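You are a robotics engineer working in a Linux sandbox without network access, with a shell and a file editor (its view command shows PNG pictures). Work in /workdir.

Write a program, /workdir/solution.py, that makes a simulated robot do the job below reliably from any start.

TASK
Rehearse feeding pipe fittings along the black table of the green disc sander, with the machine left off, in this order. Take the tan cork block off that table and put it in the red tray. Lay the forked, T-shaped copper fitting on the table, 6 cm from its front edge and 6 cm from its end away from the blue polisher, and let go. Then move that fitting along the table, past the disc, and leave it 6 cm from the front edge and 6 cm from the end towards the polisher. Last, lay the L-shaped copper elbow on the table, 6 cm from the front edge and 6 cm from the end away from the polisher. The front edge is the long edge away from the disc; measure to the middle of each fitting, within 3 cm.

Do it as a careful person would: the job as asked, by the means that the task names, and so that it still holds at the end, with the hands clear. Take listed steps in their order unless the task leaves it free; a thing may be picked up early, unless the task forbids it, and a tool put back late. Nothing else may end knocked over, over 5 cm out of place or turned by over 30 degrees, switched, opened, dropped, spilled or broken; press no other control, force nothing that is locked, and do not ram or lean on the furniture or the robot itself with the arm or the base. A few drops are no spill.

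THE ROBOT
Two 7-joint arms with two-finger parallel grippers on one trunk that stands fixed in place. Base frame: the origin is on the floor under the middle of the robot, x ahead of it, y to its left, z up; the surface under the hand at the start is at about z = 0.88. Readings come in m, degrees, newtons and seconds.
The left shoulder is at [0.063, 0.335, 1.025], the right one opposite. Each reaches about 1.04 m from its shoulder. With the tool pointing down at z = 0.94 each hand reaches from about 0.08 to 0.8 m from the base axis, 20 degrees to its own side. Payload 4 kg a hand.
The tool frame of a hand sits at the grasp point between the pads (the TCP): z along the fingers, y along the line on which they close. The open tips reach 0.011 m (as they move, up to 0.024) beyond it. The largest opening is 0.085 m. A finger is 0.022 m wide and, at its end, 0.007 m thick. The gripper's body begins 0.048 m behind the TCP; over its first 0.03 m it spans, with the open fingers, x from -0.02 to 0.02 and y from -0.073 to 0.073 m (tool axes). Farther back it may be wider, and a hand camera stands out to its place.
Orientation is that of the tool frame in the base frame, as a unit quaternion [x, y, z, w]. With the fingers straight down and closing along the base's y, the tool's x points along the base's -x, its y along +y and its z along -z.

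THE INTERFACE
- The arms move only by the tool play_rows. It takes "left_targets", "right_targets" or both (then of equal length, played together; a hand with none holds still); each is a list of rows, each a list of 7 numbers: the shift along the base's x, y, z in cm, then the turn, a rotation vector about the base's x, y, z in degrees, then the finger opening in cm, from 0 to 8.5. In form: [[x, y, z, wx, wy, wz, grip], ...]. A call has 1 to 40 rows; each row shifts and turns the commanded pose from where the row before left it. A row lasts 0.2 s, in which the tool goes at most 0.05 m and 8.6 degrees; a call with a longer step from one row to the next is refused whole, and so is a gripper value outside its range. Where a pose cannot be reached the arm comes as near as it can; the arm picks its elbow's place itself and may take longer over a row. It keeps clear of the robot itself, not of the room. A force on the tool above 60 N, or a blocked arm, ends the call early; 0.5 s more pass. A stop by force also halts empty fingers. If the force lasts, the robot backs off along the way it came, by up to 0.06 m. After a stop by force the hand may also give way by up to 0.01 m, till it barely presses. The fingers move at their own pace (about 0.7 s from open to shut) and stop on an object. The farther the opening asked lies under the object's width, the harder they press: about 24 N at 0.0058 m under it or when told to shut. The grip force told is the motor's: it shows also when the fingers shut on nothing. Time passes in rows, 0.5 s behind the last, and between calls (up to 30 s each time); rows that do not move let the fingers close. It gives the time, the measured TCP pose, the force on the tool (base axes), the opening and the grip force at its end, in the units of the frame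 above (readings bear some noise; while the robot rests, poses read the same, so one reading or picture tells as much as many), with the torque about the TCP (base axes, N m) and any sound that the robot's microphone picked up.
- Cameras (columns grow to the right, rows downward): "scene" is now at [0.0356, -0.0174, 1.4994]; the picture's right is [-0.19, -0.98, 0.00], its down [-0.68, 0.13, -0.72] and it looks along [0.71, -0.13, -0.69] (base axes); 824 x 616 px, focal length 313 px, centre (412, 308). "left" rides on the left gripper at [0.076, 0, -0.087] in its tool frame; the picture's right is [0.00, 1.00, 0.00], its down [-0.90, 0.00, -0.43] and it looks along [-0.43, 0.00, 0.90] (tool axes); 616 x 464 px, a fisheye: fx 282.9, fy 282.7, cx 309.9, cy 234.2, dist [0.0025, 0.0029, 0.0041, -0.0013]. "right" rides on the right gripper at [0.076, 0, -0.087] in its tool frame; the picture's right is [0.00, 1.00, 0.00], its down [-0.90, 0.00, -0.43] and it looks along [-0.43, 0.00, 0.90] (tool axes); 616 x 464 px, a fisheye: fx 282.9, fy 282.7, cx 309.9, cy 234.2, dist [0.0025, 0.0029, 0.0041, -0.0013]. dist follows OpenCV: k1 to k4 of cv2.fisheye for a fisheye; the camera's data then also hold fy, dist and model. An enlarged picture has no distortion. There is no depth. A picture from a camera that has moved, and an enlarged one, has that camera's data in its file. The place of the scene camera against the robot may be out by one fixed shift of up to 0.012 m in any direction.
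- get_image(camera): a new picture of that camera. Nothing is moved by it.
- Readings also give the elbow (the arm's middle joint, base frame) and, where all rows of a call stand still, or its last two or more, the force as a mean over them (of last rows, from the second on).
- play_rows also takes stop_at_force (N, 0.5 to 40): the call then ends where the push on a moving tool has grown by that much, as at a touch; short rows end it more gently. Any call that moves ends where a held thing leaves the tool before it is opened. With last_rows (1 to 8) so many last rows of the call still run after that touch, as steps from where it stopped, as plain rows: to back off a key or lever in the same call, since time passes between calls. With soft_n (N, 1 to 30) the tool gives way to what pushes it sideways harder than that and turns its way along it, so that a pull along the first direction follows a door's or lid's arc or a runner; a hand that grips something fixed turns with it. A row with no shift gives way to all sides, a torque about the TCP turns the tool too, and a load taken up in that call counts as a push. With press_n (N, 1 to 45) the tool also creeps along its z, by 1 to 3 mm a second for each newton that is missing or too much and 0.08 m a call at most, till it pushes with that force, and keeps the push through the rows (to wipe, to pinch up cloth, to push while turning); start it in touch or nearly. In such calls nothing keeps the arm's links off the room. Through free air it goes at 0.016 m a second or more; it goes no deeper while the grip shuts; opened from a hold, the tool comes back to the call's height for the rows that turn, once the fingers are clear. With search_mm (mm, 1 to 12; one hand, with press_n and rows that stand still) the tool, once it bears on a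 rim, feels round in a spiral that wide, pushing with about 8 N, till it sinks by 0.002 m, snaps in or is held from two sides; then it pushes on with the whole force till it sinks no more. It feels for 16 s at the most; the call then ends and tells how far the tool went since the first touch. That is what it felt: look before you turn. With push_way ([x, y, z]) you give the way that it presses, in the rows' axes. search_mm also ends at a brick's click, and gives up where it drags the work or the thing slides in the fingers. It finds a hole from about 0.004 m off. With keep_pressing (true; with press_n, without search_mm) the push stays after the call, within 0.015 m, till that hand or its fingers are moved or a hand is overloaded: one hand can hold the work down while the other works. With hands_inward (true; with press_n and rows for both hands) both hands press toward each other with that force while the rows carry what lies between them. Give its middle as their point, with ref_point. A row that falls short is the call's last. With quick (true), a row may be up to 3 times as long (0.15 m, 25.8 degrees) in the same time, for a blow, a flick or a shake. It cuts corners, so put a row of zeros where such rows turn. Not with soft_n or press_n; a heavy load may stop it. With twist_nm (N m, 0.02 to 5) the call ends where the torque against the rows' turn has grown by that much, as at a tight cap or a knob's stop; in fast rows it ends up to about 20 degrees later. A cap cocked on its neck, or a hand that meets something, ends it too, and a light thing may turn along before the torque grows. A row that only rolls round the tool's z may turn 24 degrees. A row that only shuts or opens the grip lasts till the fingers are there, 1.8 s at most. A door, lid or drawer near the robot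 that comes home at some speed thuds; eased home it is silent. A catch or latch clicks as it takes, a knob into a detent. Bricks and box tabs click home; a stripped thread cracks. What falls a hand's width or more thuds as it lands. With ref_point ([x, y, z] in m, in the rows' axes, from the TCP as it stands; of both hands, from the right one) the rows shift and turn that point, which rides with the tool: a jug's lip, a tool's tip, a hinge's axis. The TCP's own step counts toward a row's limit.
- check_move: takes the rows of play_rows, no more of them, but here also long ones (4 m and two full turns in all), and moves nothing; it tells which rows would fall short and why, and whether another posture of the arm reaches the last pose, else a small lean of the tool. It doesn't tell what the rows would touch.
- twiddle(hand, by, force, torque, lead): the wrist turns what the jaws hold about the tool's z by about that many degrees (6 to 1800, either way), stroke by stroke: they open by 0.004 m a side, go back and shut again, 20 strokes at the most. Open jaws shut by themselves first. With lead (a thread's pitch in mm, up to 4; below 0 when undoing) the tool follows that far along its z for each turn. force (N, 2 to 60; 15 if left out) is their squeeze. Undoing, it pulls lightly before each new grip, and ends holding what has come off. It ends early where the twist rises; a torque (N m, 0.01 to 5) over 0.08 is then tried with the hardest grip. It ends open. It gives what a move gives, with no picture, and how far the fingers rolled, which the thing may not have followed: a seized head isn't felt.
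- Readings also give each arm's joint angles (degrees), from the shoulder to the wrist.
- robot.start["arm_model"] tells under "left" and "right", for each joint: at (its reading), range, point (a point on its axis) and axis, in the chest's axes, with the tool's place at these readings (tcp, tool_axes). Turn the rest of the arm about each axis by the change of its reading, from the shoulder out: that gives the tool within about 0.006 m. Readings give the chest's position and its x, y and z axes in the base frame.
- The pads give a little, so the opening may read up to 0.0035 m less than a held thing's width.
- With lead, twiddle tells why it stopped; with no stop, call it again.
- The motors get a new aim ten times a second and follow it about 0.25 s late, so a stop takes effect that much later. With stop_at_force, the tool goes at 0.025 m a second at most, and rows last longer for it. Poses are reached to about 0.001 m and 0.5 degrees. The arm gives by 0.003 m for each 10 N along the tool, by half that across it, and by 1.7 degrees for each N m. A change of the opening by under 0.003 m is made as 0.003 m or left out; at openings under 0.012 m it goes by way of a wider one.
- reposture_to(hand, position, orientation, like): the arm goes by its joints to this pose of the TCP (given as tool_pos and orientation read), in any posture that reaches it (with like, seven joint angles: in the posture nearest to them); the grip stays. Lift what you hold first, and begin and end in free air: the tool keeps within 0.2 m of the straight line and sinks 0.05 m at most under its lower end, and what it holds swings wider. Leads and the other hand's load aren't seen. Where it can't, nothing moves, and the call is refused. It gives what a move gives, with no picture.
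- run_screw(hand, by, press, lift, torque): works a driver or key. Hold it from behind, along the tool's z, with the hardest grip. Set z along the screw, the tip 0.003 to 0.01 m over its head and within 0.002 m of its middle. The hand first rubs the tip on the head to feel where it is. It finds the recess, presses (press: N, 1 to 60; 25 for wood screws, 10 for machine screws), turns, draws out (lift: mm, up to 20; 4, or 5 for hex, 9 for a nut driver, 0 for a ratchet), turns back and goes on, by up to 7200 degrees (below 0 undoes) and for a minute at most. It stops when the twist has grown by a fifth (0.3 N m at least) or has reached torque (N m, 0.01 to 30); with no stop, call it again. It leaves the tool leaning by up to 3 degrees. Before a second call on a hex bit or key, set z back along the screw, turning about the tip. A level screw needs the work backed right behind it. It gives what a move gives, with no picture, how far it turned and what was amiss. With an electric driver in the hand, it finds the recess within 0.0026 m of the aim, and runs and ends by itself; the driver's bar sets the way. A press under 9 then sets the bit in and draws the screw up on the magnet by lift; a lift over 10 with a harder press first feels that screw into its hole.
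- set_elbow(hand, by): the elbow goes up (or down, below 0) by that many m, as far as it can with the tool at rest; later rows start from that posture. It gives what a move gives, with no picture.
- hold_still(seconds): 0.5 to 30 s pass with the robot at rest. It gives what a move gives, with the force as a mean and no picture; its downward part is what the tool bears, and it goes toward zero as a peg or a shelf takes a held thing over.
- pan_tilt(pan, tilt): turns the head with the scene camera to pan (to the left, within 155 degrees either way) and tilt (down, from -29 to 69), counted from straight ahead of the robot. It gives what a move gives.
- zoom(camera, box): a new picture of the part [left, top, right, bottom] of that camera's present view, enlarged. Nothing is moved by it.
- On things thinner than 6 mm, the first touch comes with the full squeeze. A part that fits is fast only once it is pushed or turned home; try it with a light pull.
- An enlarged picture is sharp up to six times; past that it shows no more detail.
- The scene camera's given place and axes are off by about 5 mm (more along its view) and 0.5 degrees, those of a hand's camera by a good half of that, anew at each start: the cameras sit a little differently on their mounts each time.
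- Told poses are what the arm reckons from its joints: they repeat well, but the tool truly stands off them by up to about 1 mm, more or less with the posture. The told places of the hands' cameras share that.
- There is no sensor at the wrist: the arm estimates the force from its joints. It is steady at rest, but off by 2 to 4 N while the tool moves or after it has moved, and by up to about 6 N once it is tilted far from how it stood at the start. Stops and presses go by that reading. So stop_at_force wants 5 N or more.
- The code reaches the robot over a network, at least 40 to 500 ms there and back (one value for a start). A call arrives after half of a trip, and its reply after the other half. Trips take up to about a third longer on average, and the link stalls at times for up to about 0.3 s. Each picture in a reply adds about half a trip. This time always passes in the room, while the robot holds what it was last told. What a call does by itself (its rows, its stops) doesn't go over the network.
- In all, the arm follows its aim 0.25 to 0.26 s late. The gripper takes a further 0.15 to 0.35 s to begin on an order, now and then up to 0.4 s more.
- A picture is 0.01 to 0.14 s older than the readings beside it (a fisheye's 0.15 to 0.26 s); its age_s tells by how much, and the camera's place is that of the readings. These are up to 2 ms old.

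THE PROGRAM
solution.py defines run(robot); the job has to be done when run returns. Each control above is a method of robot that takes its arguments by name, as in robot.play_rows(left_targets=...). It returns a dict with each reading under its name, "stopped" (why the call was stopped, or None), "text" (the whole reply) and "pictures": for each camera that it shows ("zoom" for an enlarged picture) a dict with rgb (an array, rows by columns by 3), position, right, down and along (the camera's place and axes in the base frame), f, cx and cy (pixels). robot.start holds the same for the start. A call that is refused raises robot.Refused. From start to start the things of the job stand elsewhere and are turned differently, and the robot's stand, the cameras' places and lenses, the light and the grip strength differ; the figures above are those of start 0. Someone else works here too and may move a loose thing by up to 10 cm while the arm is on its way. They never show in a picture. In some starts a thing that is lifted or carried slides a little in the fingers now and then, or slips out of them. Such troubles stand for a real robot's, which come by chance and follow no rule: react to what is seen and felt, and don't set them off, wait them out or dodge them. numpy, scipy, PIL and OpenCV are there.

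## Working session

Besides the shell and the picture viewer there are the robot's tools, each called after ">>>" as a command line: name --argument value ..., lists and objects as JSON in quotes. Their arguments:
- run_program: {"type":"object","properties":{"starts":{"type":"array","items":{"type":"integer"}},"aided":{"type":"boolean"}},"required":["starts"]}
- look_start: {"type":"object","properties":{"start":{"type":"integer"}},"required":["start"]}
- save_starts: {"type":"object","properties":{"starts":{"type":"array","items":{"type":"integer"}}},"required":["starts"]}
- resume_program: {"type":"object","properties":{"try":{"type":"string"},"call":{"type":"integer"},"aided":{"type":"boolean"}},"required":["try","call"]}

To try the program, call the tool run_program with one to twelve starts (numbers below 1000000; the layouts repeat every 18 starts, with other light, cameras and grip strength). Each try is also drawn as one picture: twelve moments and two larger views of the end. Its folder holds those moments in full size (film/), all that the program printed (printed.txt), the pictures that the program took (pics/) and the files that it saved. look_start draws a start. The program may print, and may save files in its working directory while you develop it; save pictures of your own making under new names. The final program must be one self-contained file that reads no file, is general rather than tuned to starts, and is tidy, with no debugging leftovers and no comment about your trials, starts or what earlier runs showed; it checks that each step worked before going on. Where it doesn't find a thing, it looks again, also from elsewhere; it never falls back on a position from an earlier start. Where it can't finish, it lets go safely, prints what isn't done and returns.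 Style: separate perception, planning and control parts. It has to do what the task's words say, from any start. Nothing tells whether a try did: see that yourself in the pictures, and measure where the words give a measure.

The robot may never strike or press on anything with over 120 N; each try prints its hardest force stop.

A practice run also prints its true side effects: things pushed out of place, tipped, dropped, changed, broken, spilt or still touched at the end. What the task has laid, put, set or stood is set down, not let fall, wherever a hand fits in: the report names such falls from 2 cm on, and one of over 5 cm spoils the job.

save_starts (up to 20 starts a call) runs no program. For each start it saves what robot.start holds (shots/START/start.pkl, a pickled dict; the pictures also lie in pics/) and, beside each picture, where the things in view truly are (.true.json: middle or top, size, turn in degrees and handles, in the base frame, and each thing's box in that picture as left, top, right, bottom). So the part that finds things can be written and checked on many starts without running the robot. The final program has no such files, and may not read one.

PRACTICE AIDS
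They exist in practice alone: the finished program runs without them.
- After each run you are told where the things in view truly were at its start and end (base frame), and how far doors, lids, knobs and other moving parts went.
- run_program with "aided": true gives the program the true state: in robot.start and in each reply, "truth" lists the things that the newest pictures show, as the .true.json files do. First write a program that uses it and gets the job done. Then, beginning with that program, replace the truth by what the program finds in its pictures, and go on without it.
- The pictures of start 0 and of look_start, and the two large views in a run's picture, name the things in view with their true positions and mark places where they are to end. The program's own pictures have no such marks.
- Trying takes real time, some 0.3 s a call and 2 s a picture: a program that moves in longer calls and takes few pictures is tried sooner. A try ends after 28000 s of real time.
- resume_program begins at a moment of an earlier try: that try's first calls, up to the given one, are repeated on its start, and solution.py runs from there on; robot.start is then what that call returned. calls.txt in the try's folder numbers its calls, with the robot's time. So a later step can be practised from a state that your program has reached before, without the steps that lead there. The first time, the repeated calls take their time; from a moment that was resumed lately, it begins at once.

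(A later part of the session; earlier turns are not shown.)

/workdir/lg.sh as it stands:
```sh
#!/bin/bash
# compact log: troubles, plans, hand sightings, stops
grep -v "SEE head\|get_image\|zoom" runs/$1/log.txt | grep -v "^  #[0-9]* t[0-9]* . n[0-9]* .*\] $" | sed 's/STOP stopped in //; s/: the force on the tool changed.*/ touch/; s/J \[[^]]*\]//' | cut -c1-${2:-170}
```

```bash
cd /workdir; cat src/f_job.py
```

```text
# ======================================================================================
# The job
# ======================================================================================

HEAD_AIMS = ((-3, 50), (15, 45), (-20, 55))      # pan and tilt in degrees
STEPS = ("put the cork block in the red tray",
         "lay the tee on the table at the end away from the polisher",
         "move the tee along the table to the end towards the polisher",
         "lay the elbow on the table at the end away from the polisher")
TOLERANCE = 0.014                                # how far a fitting may be seen off its spot
MOST_ROUNDS = 24


def turns_of(place):
    return [replace(place, yaw=place.yaw + turn) for turn in np.arange(0, 360, 15) * DEG]


class Job:
    def __init__(self, robot):
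        self.robot = robot
        self.hands = Hands(robot)
        self.eyes = Eyes(robot, self.hands)
        self.layout = None
        self.grasp = None          # the one that was last reached for
        self.shunned = []          # grasps that have failed
        self.tee_fed = False       # it has been moved along the table from one spot to the other
        self.surveyed = False      # nothing has been touched since the last survey

    # ---- moving about

    def obstacles(self, side, handled=None):
        arms = self.hands.arms
        return Obstacles(self.layout, arms[side], arms[other(side)], handled)

    def pose_for(self, grasp, place):
        return self.hands.arms[grasp.side].unwound(grasp.pose(place))

    def travel(self, side, target):
        """Go to a pose by a clear route."""
        hands = self.hands
        if effort(hands.pose(side), target) < 0.004:
            return
        handled, load, step = (self.grasp.shape, self.grasp.load(), CARRY) if hands.holds(side) else (None, None, FAST)
        for route in plan_routes(self.obstacles(side, handled), self.layout,
                                 hands.pose(side), target, hands.width(side), load):
            if hands.can_follow(side, route):
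                return hands.follow(side, route, step)
        raise Trouble(f"there is no clear route for the {side} hand")

    def park(self, side):
        self.travel(side, self.hands.arms[side].rest_pose())
        if self.hands.is_wound_up(side):
            self.hands.draw_back(side)

    # ---- looking

    def view_from(self, pose):
        """Take the nearer hand to a pose; gives what its camera sees from there."""
        side = min(SIDES, key=lambda s: np.linalg.norm(self.hands.arms[s].shoulder - pose[:3]))
        self.park(other(side))
        self.hands.set_opening(side, WIDE_OPEN)
        self.travel(side, self.hands.arms[side].unwound(pose))
        return self.eyes.hand_view(side)

    def find_layout(self):
        """Find the machines with the head's camera, then measure the table with a hand's."""
        for pan, tilt in HEAD_AIMS:
            self.robot.pan_tilt(pan=pan, tilt=tilt)
            picture = self.eyes.head_picture()
            self.eyes.balance("scene", picture, level_grid(0.45, 0, BENCH_HEIGHT, (0.08, 0.4), 0.01))
            machines = find_machines(self.eyes.head_view(picture))
            if machines:
                break
        else:
            raise Trouble("the sander and the polisher weren't found")
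        rough, polisher_y = machines
        bare_bench = rough.to_base(level_grid(-0.17, 0, -TABLE_OVER_BENCH, (0.07, 0.3), 0.01))
        for camera, first in {**self.robot.start["pictures"], "scene": picture}.items():
            self.eyes.balance(camera, first, bare_bench)
        self.layout = Layout(rough, polisher_y, {}, np.zeros((0, 2)))
        for along in (0.0, 0.06, -0.06):
            table, score = measure_table(self.view_from(table_view_pose(rough, along)), rough)
            if score > TABLE_SURE:
                self.layout.table = table
                self.eyes.head_shift = table.point - rough.point
                return
        raise Trouble("the sander's table wasn't found from near by")

    def survey(self):
        """With both hands at rest, find the loose things with the head's camera."""
        for side in SIDES:
            self.park(side)
        layout = self.layout
        corners = layout.table.to_base(list(product((BENCH_FRONT, 0.1), (-0.65, 0.45), (-TABLE_OVER_BENCH, 0))))
        view = self.eyes.head_close_up(corners)
        layout.things = {}
        for shape in (TRAY, BLOCK, TEE, ELBOW):
            if place := find_anywhere(view, layout, shape):
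                layout.things[shape] = place
        layout.clutter = find_clutter(view, layout)
        self.surveyed = True

    def place_of(self, shape):
        """Where a thing lies; if that isn't known, the hands' cameras search for it."""
        for pose in search_poses(self.layout.table):
            if shape not in self.layout.things and (place := find_anywhere(self.view_from(pose), self.layout, shape)):
                self.layout.things[shape] = place
        if shape not in self.layout.things:
            raise Lost(f"the {shape.name} can't be found")
        return self.layout.things[shape]

    def look_at(self, side, shape):
        """Find a thing near where it is thought to lie, with a hand's camera."""
        old = self.layout.things[shape]
        view = self.eyes.hand_view(side, self.grasp.load() if self.hands.holds(side) else None)
        place, score = find_thing(view, self.layout, shape, old, (0.13, 0.13))
        if score < SURE:
            raise Trouble(f"the {shape.name} isn't seen where it was")
        self.layout.things[shape] = replace(place, yaw=old.yaw + wrap(place.yaw - old.yaw, shape.period))
        return self.layout.things[shape]

    # ---- handling

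    def reach_for(self, shape, goals_for):
        """Bring an open hand close over a thing, following it if it is moved; gives the goal that suits the grasp."""
        hands = self.hands
        for _ in range(5):
            place = self.place_of(shape)
            plan = plan_transfer({side: self.obstacles(side, shape) for side in SIDES},
                                 {side: hands.pose(side) for side in SIDES},
                                 shape, place, goals_for(place), self.shunned)
            if plan is None:
                raise Trouble(f"no grasp suits the {shape.name}")
            grasp, goal = plan
            self.grasp, side = grasp, grasp.side
            self.park(other(side))
            hands.set_opening(side, grasp.opening)
            self.travel(side, backed(self.pose_for(grasp, place), HOVER))
            seen = self.look_at(side, shape)
            if seen.distance(place) > 0.015 or abs(seen.yaw - place.yaw) > 10 * DEG:
                continue
            hands.move(side, backed(self.pose_for(grasp, seen), NEAR), SLOW)
            again = self.look_at(side, shape)
            if again.distance(seen) < 0.008 and abs(again.yaw - seen.yaw) < 10 * DEG:
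                return goal
            hands.move(side, backed(hands.pose(side), HOVER - NEAR), SLOW)
        raise Trouble(f"the {shape.name} doesn't stay in its place")

    def take_hold(self):
        """From close over the thing, go down round it and pinch it."""
        grasp, hands = self.grasp, self.hands
        side, pose = grasp.side, self.pose_for(grasp, self.layout.things[grasp.shape])
        self.surveyed = False
        hands.move(side, backed(pose, NEAR - 0.005), SLOW)
        if hands.feel(side, pose, GENTLE):
            if hands.pose(side)[2] > pose[2] + 0.006:
                raise Trouble(f"the fingers met something on their way to the {grasp.shape.name}")
            hands.move(side, shifted(hands.pose(side), [0, 0, 0.004]), CREEP)
        if not hands.pinch(side, grasp.hold.width):
            raise Trouble(f"the fingers didn't get the {grasp.shape.name}")

    def lift(self, height):
        side = self.grasp.side
        self.hands.move(side, shifted(self.hands.pose(side), [0, 0, height]), SLOW)

    def lower(self, goal):
        """From over the goal, lower the held thing till it is borne; tells how far over the goal that is."""
        side, pose = self.grasp.side, self.pose_for(self.grasp, goal)
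        if not (self.hands.feel(side, shifted(pose, [0, 0, 0.01]), GENTLE)
                or self.hands.feel(side, shifted(pose, [0, 0, -0.015]), CREEP)):
            raise Trouble(f"nothing bears the {self.grasp.shape.name} where it is to lie")
        return self.hands.pose(side)[2] - pose[2]

    def let_go(self, place):
        """Open the fingers, draw the hand back and see where the thing has come to lie."""
        grasp, hands = self.grasp, self.hands
        hands.set_opening(grasp.side, grasp.opening)
        self.layout.things[grasp.shape] = place
        hands.move(grasp.side, backed(hands.pose(grasp.side), HOVER), SLOW)
        return self.look_at(grasp.side, grasp.shape)

    def put_in_tray(self, shape):
        def middle_of(tray, yaw):
            return Place(tray.x, tray.y, self.layout.bench_height + TRAY_FLOOR, yaw)

        tray = self.place_of(TRAY)
        goal = self.reach_for(shape, lambda place: turns_of(middle_of(tray, tray.yaw)))
        side = self.grasp.side
        self.take_hold()
        self.lift(RAISED)
        for _ in range(4):
            over = shifted(self.pose_for(self.grasp, goal), [0, 0, OVER_RIM])
            self.travel(side, over)
            aimed, goal = goal, middle_of(self.look_at(side, TRAY), goal.yaw)
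            if goal.distance(aimed) > 0.02:
                continue
            self.hands.move(side, shifted(self.pose_for(self.grasp, goal), [0, 0, OVER_RIM - 0.01]), SLOW)
            if self.lower(goal) < TRAY.size[2] - 0.012:
                return self.let_go(goal)
            self.lift(RAISED)
        raise Trouble(f"the {shape.name} doesn't go into the tray")

    def lay(self, shape, spot):
        goal = self.reach_for(shape, lambda place: turns_of(spot))
        self.take_hold()
        self.lift(RAISED)
        self.travel(self.grasp.side, shifted(self.pose_for(self.grasp, goal), [0, 0, RAISED]))
        self.lower(goal)
        return self.let_go(goal)

    def slide(self, spot):
        """Pinch the fitting under the hand and move it over the table, bearing lightly on that."""
        hands, side, shape = self.hands, self.grasp.side, self.grasp.shape
        place = self.layout.things[shape]
        self.take_hold()
        hands.move(side, shifted(hands.pose(side), [0, 0, -0.0015]), CREEP)
        if hands.feel(side, shifted(hands.pose(side), spot.point - place.point), GENTLE, SNAG):
            raise Trouble(f"the {shape.name} met something on its way along the table")
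        return self.let_go(replace(spot, yaw=place.yaw))

    def bring(self, shape, spot):
        """Get a fitting to a spot on the table, from the bench or from elsewhere on the table."""
        if not self.layout.is_on_table(self.place_of(shape)):
            self.lay(shape, spot)
            return
        self.reach_for(shape, lambda place: [replace(spot, yaw=place.yaw)])
        if not self.lies_at(shape, spot):
            self.slide(spot)

    def feed_tee(self, infeed, outfeed):
        self.reach_for(TEE, lambda place: [replace(outfeed, yaw=place.yaw)])
        if self.lies_at(TEE, infeed):
            self.tee_fed = self.slide(outfeed).distance(outfeed) < 0.05

    # ---- getting out of trouble

    def put_back(self):
        """Set the held thing down where it was taken from, or else on what is right under it."""
        grasp, hands = self.grasp, self.hands
        source = self.layout.things[grasp.shape]
        try:
            self.lift(RAISED)
            self.travel(grasp.side, shifted(self.pose_for(grasp, source), [0, 0, RAISED]))
            self.lower(source)
        except Trouble:
            if hands.holds(grasp.side):
                pose = hands.pose(grasp.side)
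                hands.feel(grasp.side, shifted(pose, [0, 0, self.layout.bench_height - pose[2]]), GENTLE)

    def free_hands(self):
        """Let go safely and draw the working hand back from its work."""
        if self.grasp is None:
            return
        side, hands = self.grasp.side, self.hands
        if hands.holds(side):
            self.put_back()
        hands.set_opening(side, self.grasp.opening)
        pose = hands.pose(side)
        if self.obstacles(side).clearances(pose, self.grasp.opening)[0] < 0.02:
            hands.move(side, backed(pose, NEAR), SLOW)
        self.grasp = None

    # ---- the order of the work

    def lies_at(self, shape, spot):
        return shape in self.layout.things and self.layout.things[shape].distance(spot) < TOLERANCE

    def steps_done(self):
        layout = self.layout
        if layout is None:
            return [False] * len(STEPS)
        infeed, outfeed = layout.spot(towards_polisher=False), layout.spot(towards_polisher=True)
        return [layout.in_tray(BLOCK),
                self.tee_fed or self.lies_at(TEE, infeed),
                self.tee_fed and self.lies_at(TEE, outfeed),
                self.lies_at(ELBOW, infeed)]

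    def do_step(self, number):
        infeed, outfeed = self.layout.spot(towards_polisher=False), self.layout.spot(towards_polisher=True)
        print("Now:", STEPS[number])
        if number == 0:
            self.put_in_tray(BLOCK)
        elif number == 1:
            self.bring(TEE, infeed)
        elif number == 2 and not self.tee_fed:
            self.feed_tee(infeed, outfeed)
        elif number == 2:
            self.bring(TEE, outfeed)
        else:
            self.bring(ELBOW, infeed)

    def work(self):
        """Do the first step that isn't done, over and over, till a last look shows them all done."""
        for side in SIDES:
            self.hands.draw_back(side)
        self.find_layout()
        self.survey()
        for _ in range(MOST_ROUNDS):
            done = self.steps_done()
            if all(done) and self.surveyed:
                return
            try:
                self.survey() if all(done) else self.do_step(done.index(False))
            except Lost:
                raise
            except Trouble as trouble:
                print("Trouble:", trouble)
                self.shunned.append(self.grasp)
                self.free_hands()
                self.survey()

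    def wind_up(self):
        """Leave the hands empty and clear, and tell what isn't done."""
        if self.layout is not None:
            try:
                self.free_hands()
                for side in SIDES:
                    self.park(side)
            except (Trouble, self.robot.Refused) as trouble:
                print("The hands can't be parked:", trouble)
        for step, is_done in zip(STEPS, self.steps_done()):
            print("Done:" if is_done else "Not done:", step)


def run(robot):
    job = Job(robot)
    try:
        job.work()
    except (Trouble, robot.Refused) as trouble:
        print("Giving up:", trouble)
    job.wind_up()
```

```bash
cd /workdir; for i in 100 101 102 103 104 105; do echo == $i; ./lg.sh 011_start$i | grep -v "^  #" | cut -c1-150; done
```

```text
== 100
    TABLE err 15 -4 yaw -1 (true [0.56, 0.15, 1.08] tilt None) (0.575 0.146 -0.6) score 0.64
    TABLE err 10 2 yaw 0 (true [0.56, 0.15, 1.08] tilt None) (0.570 0.152 0.0) score 0.83
Now: put the cork block in the red tray
    PLAN right cork block hold -0.020 0.000 w 0.058 pitch 20 goal 0.381 -0.309 89
    SEE hand cork block z1.080 (0.582 0.051 18) score 0.91 err -0 -1 yaw -0 (true [0.582, 0.052, 1.094] tilt 0)
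    SEE hand cork block z1.080 (0.582 0.051 18) score 0.91 err -0 -1 yaw 0 (true [0.582, 0.052, 1.094] tilt 0)
    SEE hand red tray z0.880 (0.380 -0.308 89) score 0.96 err 2 3 yaw 0 (true [0.378, -0.311, 0.897] tilt 0)
    SEE hand cork block z0.884 (0.383 -0.306 89) score 0.90 err 2 1 yaw 0 (true [0.381, -0.307, 0.898] tilt 0)
Now: lay the tee on the table at the end away from the polisher
    PLAN left copper tee hold 0.000 -0.009 w 0.056 pitch -15 goal 0.556 0.237 300
    SEE hand copper tee z0.880 (0.452 0.052 254) score 0.86 err -2 2 yaw 1 (true [0.454, 0.05, 0.889] tilt 0)
    SEE hand copper tee z0.880 (0.450 0.051 251) score 0.80 err -4 1 yaw -2 (true [0.454, 0.05, 0.889] tilt 0)
    SEE hand copper tee z1.080 (0.557 0.237 303) score 0.84 err -2 -1 yaw 0 (true [0.559, 0.238, 1.089] tilt 0)
Now: move the tee along the table to the end towards the polisher
    PLAN left copper tee hold 0.000 0.000 w 0.039 pitch 10 goal 0.556 0.067 303
    SEE hand copper tee z1.080 (0.562 0.237 304) score 0.90 err 3 -1 yaw 1 (true [0.559, 0.238, 1.089] tilt 0)
    SEE hand copper tee z1.080 (0.562 0.237 302) score 0.85 err 3 -1 yaw -0 (true [0.559, 0.238, 1.089] tilt 0)
    SEE hand copper tee z1.080 (0.557 0.068 304) score 0.87 err 4 -0 yaw 1 (true [0.553, 0.068, 1.089] tilt 0)
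Now: lay the elbow on the table at the end away from the polisher
    PLAN left copper elbow hold -0.013 -0.013 w 0.018 pitch -15 goal 0.556 0.237 225
    SEE hand copper elbow z0.880 (0.353 0.278 302) score 0.92 err 2 2 yaw -2 (true [0.351, 0.276, 0.889] tilt 0)
    SEE hand copper elbow z0.880 (0.353 0.277 303) score 0.91 err 2 1 yaw -1 (true [0.351, 0.276, 0.889] tilt 0)
    SEE hand copper elbow z1.080 (0.555 0.238 220) score 0.86 err 2 -1 yaw -1 (true [0.553, 0.239, 1.089] tilt 0)
Done: put the cork block in the red tray
Done: lay the tee on the table at the end away from the polisher
Done: move the tee along the table to the end towards the polisher
Done: lay the elbow on the table at the end away from the polisher
== 101
    TABLE err -2 -0 yaw 1 (true [0.51, 0.1, 1.08] tilt None) (0.508 0.100 0.6) score 0.72
    TABLE err 6 -1 yaw 0 (true [0.51, 0.1, 1.08] tilt None) (0.516 0.099 0.0) score 0.76
Now: put the cork block in the red tray
    PLAN left cork block hold 0.010 0.000 w 0.058 pitch 20 goal 0.375 -0.209 165
    SEE hand cork block z1.080 (0.514 -0.018 158) score 0.93 err -2 -1 yaw 0 (true [0.516, -0.017, 1.094] tilt 0)
    SEE hand cork block z1.080 (0.514 -0.018 158) score 0.94 err -2 -1 yaw 0 (true [0.516, -0.017, 1.094] tilt 0)
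    SEE hand red tray z0.880 (0.370 -0.215 164) score 0.97 err -1 -3 yaw -1 (true [0.371, -0.212, 0.897] tilt 0)
    SEE hand cork block z0.884 (0.371 -0.220 164) score 0.90 err -2 -3 yaw -1 (true [0.373, -0.217, 0.898] tilt 0)
Now: lay the tee on the table at the end away from the polisher
    PLAN left copper tee hold 0.000 0.000 w 0.039 pitch -15 goal 0.502 0.184 105
    SEE hand copper tee z0.880 (0.288 0.272 20) score 0.96 err -1 -4 yaw 0 (true [0.289, 0.276, 0.889] tilt 0)
    SEE hand copper tee z0.880 (0.288 0.272 20) score 0.95 err -1 -4 yaw 0 (true [0.289, 0.276, 0.889] tilt 0)
    SEE hand copper tee z1.080 (0.506 0.182 106) score 0.86 err 5 -4 yaw 1 (true [0.501, 0.186, 1.089] tilt 0)
Now: move the tee along the table to the end towards the polisher
    PLAN left copper tee hold 0.000 0.000 w 0.039 pitch 20 goal 0.502 0.014 106
    SEE hand copper tee z1.080 (0.498 0.186 106) score 0.93 err -3 0 yaw 1 (true [0.501, 0.186, 1.089] tilt 0)
    SEE hand copper tee z1.080 (0.498 0.187 106) score 0.94 err -3 1 yaw 1 (true [0.501, 0.186, 1.089] tilt 0)
    SEE hand copper tee z1.080 (0.499 0.014 106) score 0.91 err -3 1 yaw 1 (true [0.502, 0.013, 1.089] tilt 0)
Now: lay the elbow on the table at the end away from the polisher
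    PLAN left copper elbow hold -0.013 -0.013 w 0.018 pitch 20 goal 0.502 0.184 30
    SEE hand copper elbow z0.880 (0.370 0.133 35) score 0.96 err -2 -4 yaw 0 (true [0.372, 0.137, 0.889] tilt 0)
    SEE hand copper elbow z0.880 (0.370 0.133 35) score 0.96 err -2 -4 yaw 0 (true [0.372, 0.137, 0.889] tilt 0)
    SEE hand copper elbow z1.080 (0.506 0.181 26) score 0.91 err -3 -3 yaw -1 (true [0.509, 0.184, 1.089] tilt 0)
Done: put the cork block in the red tray
Done: lay the tee on the table at the end away from the polisher
Done: move the tee along the table to the end towards the polisher
Done: lay the elbow on the table at the end away from the polisher
== 102
    TABLE err 13 -7 yaw 0 (true [0.61, 0.05, 1.08] tilt None) (0.623 0.043 0.0) score 0.73
    TABLE err 7 8 yaw -1 (true [0.61, 0.05, 1.08] tilt None) (0.617 0.058 -0.6) score 0.82
Now: put the cork block in the red tray
    PLAN left cork block hold 0.030 0.000 w 0.058 pitch 20 goal 0.472 -0.183 131
    SEE hand cork block z1.080 (0.644 0.065 122) score 0.87 err 1 -1 yaw -1 (true [0.643, 0.066, 1.094] tilt 0)
    SEE hand cork block z1.080 (0.644 0.065 121) score 0.88 err 1 -1 yaw -2 (true [0.643, 0.066, 1.094] tilt 0)
    SEE hand red tray z0.880 (0.474 -0.193 41) score 0.87 err 4 -3 yaw -0 (true [0.47, -0.19, 0.897] tilt 0)
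    SEE hand cork block z0.884 (0.477 -0.192 129) score 0.83 err 2 -1 yaw -1 (true [0.475, -0.191, 0.898] tilt 0)
Now: lay the tee on the table at the end away from the polisher
    PLAN left copper tee hold 0.000 0.000 w 0.039 pitch 20 goal 0.605 0.143 104
    SEE hand copper tee z0.880 (0.410 0.158 72) score 0.96 err 2 -5 yaw -0 (true [0.408, 0.163, 0.889] tilt 0)
    SEE hand copper tee z0.880 (0.410 0.159 72) score 0.95 err 2 -4 yaw -0 (true [0.408, 0.163, 0.889] tilt 0)
    SEE hand copper tee z1.080 (0.608 0.142 104) score 0.93 err 4 -4 yaw -1 (true [0.604, 0.146, 1.089] tilt 0)
Now: move the tee along the table to the end towards the polisher
    PLAN left copper tee hold 0.000 0.000 w 0.039 pitch 30 goal 0.603 -0.027 104
    SEE hand copper tee z1.080 (0.609 0.142 105) score 0.93 err 5 -4 yaw 0 (true [0.604, 0.146, 1.089] tilt 0)
    SEE hand copper tee z1.080 (0.608 0.143 106) score 0.92 err 4 -3 yaw 1 (true [0.604, 0.146, 1.089] tilt 0)
    SEE hand copper tee z1.080 (0.605 -0.028 106) score 0.92 err 4 -4 yaw -0 (true [0.601, -0.024, 1.089] tilt 0)
Now: lay the elbow on the table at the end away from the polisher
    PLAN left copper elbow hold -0.013 -0.013 w 0.018 pitch -30 goal 0.605 0.143 284
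    SEE hand copper elbow z0.880 (0.492 0.150 268) score 0.87 err -1 4 yaw -0 (true [0.493, 0.146, 0.889] tilt 0)
    SEE hand copper elbow z0.880 (0.492 0.150 269) score 0.89 err -1 4 yaw 1 (true [0.493, 0.146, 0.889] tilt 0)
    SEE hand copper elbow z1.080 (0.601 0.137 284) score 0.72 err -2 -0 yaw 3 (true [0.603, 0.137, 1.089] tilt 0)
Done: put the cork block in the red tray
Done: lay the tee on the table at the end away from the polisher
Done: move the tee along the table to the end towards the polisher
Done: lay the elbow on the table at the end away from the polisher
== 103
    TABLE err 1 -13 yaw 0 (true [0.56, 0.1, 1.08] tilt None) (0.561 0.087 0.0) score 0.83
    TABLE err 7 -1 yaw 0 (true [0.56, 0.1, 1.08] tilt None) (0.567 0.099 0.0) score 0.84
Now: put the cork block in the red tray
    PLAN left cork block hold 0.000 0.000 w 0.058 pitch 20 goal 0.429 -0.074 336
    SEE hand cork block z1.080 (0.544 0.126 22) score 0.95 err 1 1 yaw -0 (true [0.543, 0.125, 1.094] tilt 0)
    SEE hand cork block z1.080 (0.545 0.125 22) score 0.98 err 2 0 yaw -0 (true [0.543, 0.125, 1.094] tilt 0)
    SEE hand red tray z0.880 (0.424 -0.075 7) score 0.94 err 0 0 yaw -1 (true [0.424, -0.075, 0.897] tilt 0)
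    SEE hand cork block z0.884 (0.422 -0.075 158) score 0.93 err 1 -0 yaw 0 (true [0.421, -0.075, 0.898] tilt 0)
Now: lay the tee on the table at the end away from the polisher
    PLAN left copper tee hold 0.000 0.000 w 0.039 pitch -15 goal 0.553 0.184 30
    SEE hand copper tee z0.880 (0.421 0.147 34) score 0.89 err 1 -1 yaw 2 (true [0.42, 0.148, 0.889] tilt 0)
    SEE hand copper tee z0.880 (0.420 0.147 34) score 0.86 err -0 -1 yaw 2 (true [0.42, 0.148, 0.889] tilt 0)
    SEE hand copper tee z1.080 (0.555 0.184 29) score 0.94 err 1 -2 yaw 0 (true [0.554, 0.186, 1.089] tilt 0)
Now: move the tee along the table to the end towards the polisher
    PLAN left copper tee hold 0.000 0.000 w 0.039 pitch 30 goal 0.553 0.014 29
    SEE hand copper tee z1.080 (0.554 0.188 31) score 0.85 err 0 2 yaw 2 (true [0.554, 0.186, 1.089] tilt 0)
    SEE hand copper tee z1.080 (0.554 0.187 29) score 0.89 err 0 1 yaw 0 (true [0.554, 0.186, 1.089] tilt 0)
    SEE hand copper tee z1.080 (0.553 0.016 29) score 0.88 err 0 1 yaw 0 (true [0.553, 0.015, 1.089] tilt 0)
Now: lay the elbow on the table at the end away from the polisher
    PLAN left copper elbow hold -0.013 -0.013 w 0.018 pitch 20 goal 0.553 0.184 45
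    SEE hand copper elbow z0.880 (0.364 0.299 62) score 0.93 err -4 -2 yaw -0 (true [0.368, 0.301, 0.889] tilt 0)
    SEE hand copper elbow z0.880 (0.364 0.299 62) score 0.93 err -4 -2 yaw -0 (true [0.368, 0.301, 0.889] tilt 0)
    SEE hand copper elbow z1.080 (0.554 0.185 41) score 0.88 err -5 1 yaw 0 (true [0.559, 0.184, 1.089] tilt 0)
Done: put the cork block in the red tray
Done: lay the tee on the table at the end away from the polisher
Done: move the tee along the table to the end towards the polisher
Done: lay the elbow on the table at the end away from the polisher
== 104
    TABLE err -4 5 yaw 0 (true [0.56, 0.05, 1.08] tilt None) (0.556 0.055 0.0) score 0.79
    TABLE err 6 -2 yaw 0 (true [0.56, 0.05, 1.08] tilt None) (0.566 0.048 0.0) score 0.94
Now: put the cork block in the red tray
    PLAN right cork block hold -0.010 0.000 w 0.058 pitch 20 goal 0.410 -0.385 282
    SEE hand cork block z1.080 (0.575 0.050 -1) score 0.97 err 2 3 yaw 0 (true [0.573, 0.047, 1.094] tilt 0)
    SEE hand cork block z1.080 (0.575 0.051 -1) score 0.96 err 2 4 yaw 0 (true [0.573, 0.047, 1.094] tilt 0)
    SEE hand red tray z0.880 (0.411 -0.386 102) score 0.91 err 5 2 yaw 0 (true [0.406, -0.388, 0.897] tilt 0)
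    SEE hand cork block z0.884 (0.415 -0.386 102) score 0.97 err 4 -2 yaw -0 (true [0.411, -0.384, 0.898] tilt 0)
Now: lay the tee on the table at the end away from the polisher
    PLAN left copper tee hold 0.000 0.000 w 0.039 pitch -15 goal 0.553 0.133 30
    SEE hand copper tee z0.880 (0.436 -0.020 27) score 0.94 err -0 1 yaw 1 (true [0.436, -0.021, 0.889] tilt 0)
    SEE hand copper tee z0.880 (0.436 -0.020 27) score 0.93 err -0 1 yaw 1 (true [0.436, -0.021, 0.889] tilt 0)
    SEE hand copper tee z1.080 (0.553 0.135 31) score 0.84 err 1 2 yaw -0 (true [0.552, 0.133, 1.089] tilt 0)
Now: move the tee along the table to the end towards the polisher
    PLAN left copper tee hold 0.000 -0.009 w 0.056 pitch 20 goal 0.553 -0.037 31
    SEE hand copper tee z1.080 (0.552 0.134 31) score 0.90 err -0 1 yaw 0 (true [0.552, 0.133, 1.089] tilt 0)
    SEE hand copper tee z1.080 (0.552 0.134 31) score 0.92 err -0 1 yaw -0 (true [0.552, 0.133, 1.089] tilt 0)
    SEE hand copper tee z1.080 (0.552 -0.037 31) score 0.89 err -0 1 yaw 1 (true [0.552, -0.038, 1.089] tilt 0)
Now: lay the elbow on the table at the end away from the polisher
    PLAN right copper elbow hold -0.013 -0.013 w 0.018 pitch 20 goal 0.553 0.133 30
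    SEE hand copper elbow z0.880 (0.337 0.249 21) score 0.93 err -3 5 yaw -0 (true [0.34, 0.244, 0.889] tilt 0)
    SEE hand copper elbow z0.880 (0.337 0.249 22) score 0.90 err -3 5 yaw 1 (true [0.34, 0.244, 0.889] tilt 0)
    SEE hand copper elbow z1.080 (0.551 0.134 26) score 0.89 err -4 5 yaw 0 (true [0.555, 0.129, 1.089] tilt 0)
Done: put the cork block in the red tray
Done: lay the tee on the table at the end away from the polisher
Done: move the tee along the table to the end towards the polisher
Done: lay the elbow on the table at the end away from the polisher
== 105
    TABLE err -1 -7 yaw 0 (true [0.51, 0.05, 1.08] tilt None) (0.509 0.043 0.0) score 0.72
    TABLE err 9 5 yaw 0 (true [0.51, 0.05, 1.08] tilt None) (0.519 0.055 0.0) score 0.81
Now: put the cork block in the red tray
    PLAN left cork block hold 0.010 0.000 w 0.058 pitch 20 goal 0.350 -0.402 117
    SEE hand cork block z1.080 (0.505 -0.048 131) score 0.95 err 2 3 yaw -0 (true [0.503, -0.051, 1.094] tilt 0)
    SEE hand cork block z1.080 (0.506 -0.050 131) score 0.97 err 3 1 yaw -0 (true [0.503, -0.051, 1.094] tilt 0)
    SEE hand red tray z0.880 (0.347 -0.415 72) score 0.95 err 3 2 yaw -0 (true [0.344, -0.417, 0.897] tilt 0)
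    SEE hand cork block z0.884 (0.349 -0.415 116) score 0.94 err 3 0 yaw 0 (true [0.346, -0.415, 0.898] tilt 0)
Now: lay the tee on the table at the end away from the polisher
    PLAN left copper tee hold 0.000 0.000 w 0.039 pitch 10 goal 0.505 0.140 120
    SEE hand copper tee z0.880 (0.302 -0.029 121) score 0.94 err 2 0 yaw 1 (true [0.3, -0.029, 0.889] tilt 0)
    SEE hand copper tee z0.880 (0.302 -0.029 121) score 0.93 err 2 0 yaw 1 (true [0.3, -0.029, 0.889] tilt 0)
    SEE hand copper tee z1.080 (0.506 0.140 119) score 0.90 err 2 1 yaw 0 (true [0.504, 0.139, 1.089] tilt 0)
Now: move the tee along the table to the end towards the polisher
    PLAN left copper tee hold 0.000 0.000 w 0.039 pitch 20 goal 0.505 -0.030 119
    SEE hand copper tee z1.080 (0.507 0.140 119) score 0.90 err 3 1 yaw 0 (true [0.504, 0.139, 1.089] tilt 0)
    SEE hand copper tee z1.080 (0.506 0.140 119) score 0.92 err 2 1 yaw 0 (true [0.504, 0.139, 1.089] tilt 0)
    SEE hand copper tee z1.080 (0.508 -0.030 119) score 0.87 err 3 0 yaw -1 (true [0.505, -0.03, 1.089] tilt 0)
Now: lay the elbow on the table at the end away from the polisher
    PLAN left copper elbow hold 0.013 0.013 w 0.018 pitch -15 goal 0.505 0.140 120
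    SEE hand copper elbow z0.880 (0.397 0.221 135) score 0.96 err 0 -4 yaw 1 (true [0.397, 0.225, 0.889] tilt 0)
    SEE hand copper elbow z0.880 (0.397 0.220 132) score 0.94 err 0 -5 yaw -2 (true [0.397, 0.225, 0.889] tilt 0)
    SEE hand copper elbow z1.080 (0.507 0.140 118) score 0.80 err 1 -4 yaw -3 (true [0.506, 0.144, 1.089] tilt 0)
Done: put the cork block in the red tray
Done: lay the tee on the table at the end away from the polisher
Done: move the tee along the table to the end towards the polisher
Done: lay the elbow on the table at the end away from the polisher
```

```bash
cd /workdir; python3 stats.py runs/011*; cat stats.py vw.py ed.py t_plan.py; cat runs/011_start102/printed.txt | tail -20; ls runs/011_start102 runs/011_start102/film
```

```text
('hand', 'copper elbow', 'bench') 24 low [(0.87, 'start106'), (0.87, 'start102'), (0.88, 'start106')] maxerr 8 yaw 4 | false []
('hand', 'copper elbow', 'table') 12 low [(0.72, 'start102'), (0.8, 'start105'), (0.83, 'start106')] maxerr 6 yaw 3 | false []
('hand', 'copper tee', 'bench') 24 low [(0.75, 'start107'), (0.8, 'start100'), (0.84, 'start107')] maxerr 5 yaw 2 | false []
('hand', 'copper tee', 'table') 48 low [(0.82, 'start106'), (0.84, 'start106'), (0.84, 'start106')] maxerr 6 yaw 2 | false []
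('hand', 'cork block', 'bench') 12 low [(0.83, 'start102'), (0.84, 'start111'), (0.85, 'start109')] maxerr 4 yaw 2 | false []
('hand', 'cork block', 'table') 24 low [(0.87, 'start102'), (0.87, 'start111'), (0.87, 'start111')] maxerr 5 yaw 2 | false []
('hand', 'red tray', 'bench') 12 low [(0.86, 'start109'), (0.87, 'start102'), (0.91, 'start104')] maxerr 5 yaw 1 | false []
('head', 'copper elbow', 'bench') 12 low [(0.84, 'start101'), (0.88, 'start102'), (0.89, 'start110')] maxerr 14 yaw 2 | false [(0.6, 'start105'), (0.58, 'start101')]
('head', 'copper elbow', 'table') 12 low [(0.74, 'start104'), (0.75, 'start103'), (0.75, 'start101')] maxerr 14 yaw 8 | false [(0.4, 'start111'), (0.4, 'start103')]
('head', 'copper tee', 'bench') 12 low [(0.78, 'start103'), (0.8, 'start100'), (0.82, 'start107')] maxerr 12 yaw 2 | false [(0.62, 'start106'), (0.55, 'start105')]
('head', 'copper tee', 'table') 12 low [(0.72, 'start103'), (0.74, 'start104'), (0.74, 'start109')] maxerr 10 yaw 4 | false [(0.39, 'start111'), (0.31, 'start104')]
('head', 'cork block', 'bench') 12 low [(0.81, 'start111'), (0.82, 'start100'), (0.83, 'start102')] maxerr 17 yaw 5 | false [(0.49, 'start105'), (0.48, 'start107')]
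('head', 'cork block', 'table') 12 low [(0.88, 'start100'), (0.89, 'start109'), (0.89, 'start110')] maxerr 13 yaw 3 | false [(0.27, 'start110'), (0.27, 'start109')]
('head', 'red tray', 'bench') 24 low [(0.85, 'start107'), (0.85, 'start107'), (0.85, 'start110')] maxerr 19 yaw 2 | false []
import re,sys,glob,collections,numpy as np
D=collections.defaultdict(list); F=collections.defaultdict(list)
for r in sys.argv[1:]:
    for l in open(r+'/log.txt'):
        m=re.match(r'\s+SEE (\w+) (\w+ \w+) z([\d.]+) .* score (-?[\d.]+) err (\S+) (\S+) yaw (\S+) \(true \[(.*)\] tilt (\S+)\)',l)
        if not m: continue
        cam,name,z,sc,ex,ey,yaw,tr,tilt=m.groups(); tz=float(tr.split(',')[2]); e=np.hypot(float(ex),float(ey))
        key=(cam,name,'table' if float(z)>1 else 'bench')
        if abs(tz-float(z))<0.05 and e<35: D[key].append((float(sc),e,abs(float(yaw)),r.split('/')[-1]))
        else: F[key].append((float(sc),r.split('/')[-1]))
for k in sorted(set(D)|set(F)):
    d=sorted(D[k]); f=sorted(F[k],reverse=True)
    print(k,len(d),'low',[(x[0],x[3][4:]) for x in d[:3]],'maxerr %.0f yaw %.0f'%(max([x[1] for x in d],default=0),max([x[2] for x in d],default=0)),'| false',[(x[0],x[1][4:]) for x in f[:2]])
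import pickle,cv2,numpy as np,sys
import solution as S
def views(run):
    out=[]
    for d in pickle.load(open(f'/workdir/runs/{run}/views.pkl','rb')):
        v=S.View.__new__(S.View); v.__dict__.update(d['view']); rgb=cv2.imdecode(d['png'],1)
        v.rgb=rgb; v.colours=(rgb*np.asarray(d['gain'] if d['gain'] is not None else (1,1,1))).astype(np.float32); v.clear=cv2.imdecode(d['clear'],0); v.truth=d['truth']; out.append(v)
    return out
def show(v,paint=None):
    im=np.clip(v.colours,0,255).astype(np.uint8).copy()
    e=cv2.morphologyEx(v.clear,cv2.MORPH_GRADIENT,np.ones((2,2),np.uint8))>0; im[e]=(0,255,255)
    if paint:
        m=(S.paint_share(paint,v.colours)*255).astype(np.uint8); m=np.dstack([m,m,m]); m[e]=(0,255,255); im=np.hstack([im,m])
    return im
def save(name,ims,cols=1):
    h=max(i.shape[0] for i in ims); w=max(i.shape[1] for i in ims)
    ims=[np.pad(i,((0,h-i.shape[0]),(0,w-i.shape[1]),(0,0))) for i in ims]
    while len(ims)%cols: ims.append(np.zeros_like(ims[0]))
    cv2.imwrite(name,np.vstack([np.hstack(ims[i:i+cols]) for i in range(0,len(ims),cols)])[...,::-1])
def sub(f,a,b):
    p='/workdir/src/'+f; s=open(p).read(); assert a in s,(f,a); open(p,'w').write(s.replace(a,b,1))
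def cut(f,a,b,new=''):
    p='/workdir/src/'+f; s=open(p).read(); i=s.index(a); j=s.index(b,i); open(p,'w').write(s[:i]+new+s[j:])
import sys,time,pickle
exec(''.join(open('/workdir/src/'+f).read() for f in ('a_things.py','b_perception.py','c_survey.py','d_planning.py')))
from truth import *
np.set_printoptions(precision=3,suppress=True,linewidth=200)
def tplace(t,z): c=t.get('centre',t.get('top')); return Place(c[0],c[1],z,t['yaw']*DEG)
d=start(0); arms={s:Arm(s,d['arm_model'][s],np.array(d['chest position'])) for s in SIDES}
def true_layout(s):
    T=truth(s);tb=T['sander table']['top']
    pull=tplace(T['dull salvaged pull'],.88).to_base(level_grid(0,0,0,(.062,.013),.003).reshape(-1,3))[:,:2]
    off=level_grid(tb[0]-.182,tb[1]+.343,0,(.032,.075),.004).reshape(-1,3)[:,:2]
    return Layout(Place(tb[0]+.0035,tb[1],1.08,0),-.47,{BLOCK:tplace(T['cork sanding block'],1.08),TRAY:tplace(T['red knob tray'],.88),TEE:tplace(T['copper tee'],.88),ELBOW:tplace(T['copper elbow'],.88)},np.vstack([pull,off]))
def obs(L,h): return {s:Obstacles(L,arms[s],arms[SIDES[s=='left']],h) for s in SIDES}
def ring(p,z=None): return [replace(p,yaw=p.yaw+a,z=z or p.z) for a in np.arange(0,360,15)*DEG]
if __name__=='__main__':
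  for q,j in (([0.6614,-0.1204,1.1998,0,30*DEG,0],[30.0,26.3,10.0,51.7,6.7,74.6,-22.3]),([0.4206,-0.0508,1.12,90*DEG,35*DEG,0],[48.6,4.0,-8.4,99.0,34.0,60.7,20.6]),([.2496,-.5,1.2,0,0,0],[49.4,-25.0,53.1,86.0,20.7,108.3,7.9])):
    print(np.array(arms['right'].posture(np.array(q))[2:])/DEG,j)
  for s in range(18):
    L=true_layout(s); poses={k:a.rest_pose() for k,a in arms.items()}
    for sh,goal in ((BLOCK,'tray'),(TEE,'in'),(TEE,'out'),(ELBOW,'in')):
        t0=time.time(); O=obs(L,sh); src=L.things[sh]
        goals={'tray':lambda:ring(L.things[TRAY],.883),'in':lambda:ring(L.spot(False)),'out':lambda:[replace(L.spot(True),yaw=src.yaw)]}[goal]()
        b=plan_transfer(O,poses,sh,src,goals)
        if b is None: print(s,sh.name,'NONE'); continue
        g,G=b; o=O[g.side]; p=o.arm.unwound(g.pose(src)); e=o.arm.unwound(g.pose(G)); t1=time.time()
        r1=plan_routes(o,L,poses[g.side],backed(p,HOVER),g.opening); r2=plan_routes(o,L,shifted(p,[0,0,RAISED]),shifted(e,[0,0,RAISED]),g.hold.width,g.load())
        print(s,sh.name[-5:],g.side[0],'hold %.2f %.3f pitch %3.0f spin %4.0f>%4.0f'%(g.hold.x,g.hold.width,g.pitch/DEG,p[3]/DEG,e[3]/DEG),'gap',np.array(o.clearances(p,g.opening,None,True)),np.array(o.clearances(e,g.opening,g.load(),True)),'strain',o.arm.strain(np.array([p,e])).round(1),len(r1),len(r2),'t %.1f %.1f'%(t1-t0,time.time()-t1))
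        L.things[sh]=G; poses={k:a.rest_pose() for k,a in arms.items()}; poses[g.side]=backed(e,HOVER)
runs/011_start102:
calls.txt
film
film.png
log.txt
pics
printed.txt
solution.py
views.pkl

runs/011_start102/film:
00_0s.png
01_17s.png
02_28s.png
03_34s.png
04_52s.png
05_64s.png
06_83s.png
07_95s.png
08_119s.png
09_133s.png
10_160s.png
11_166s.png
```

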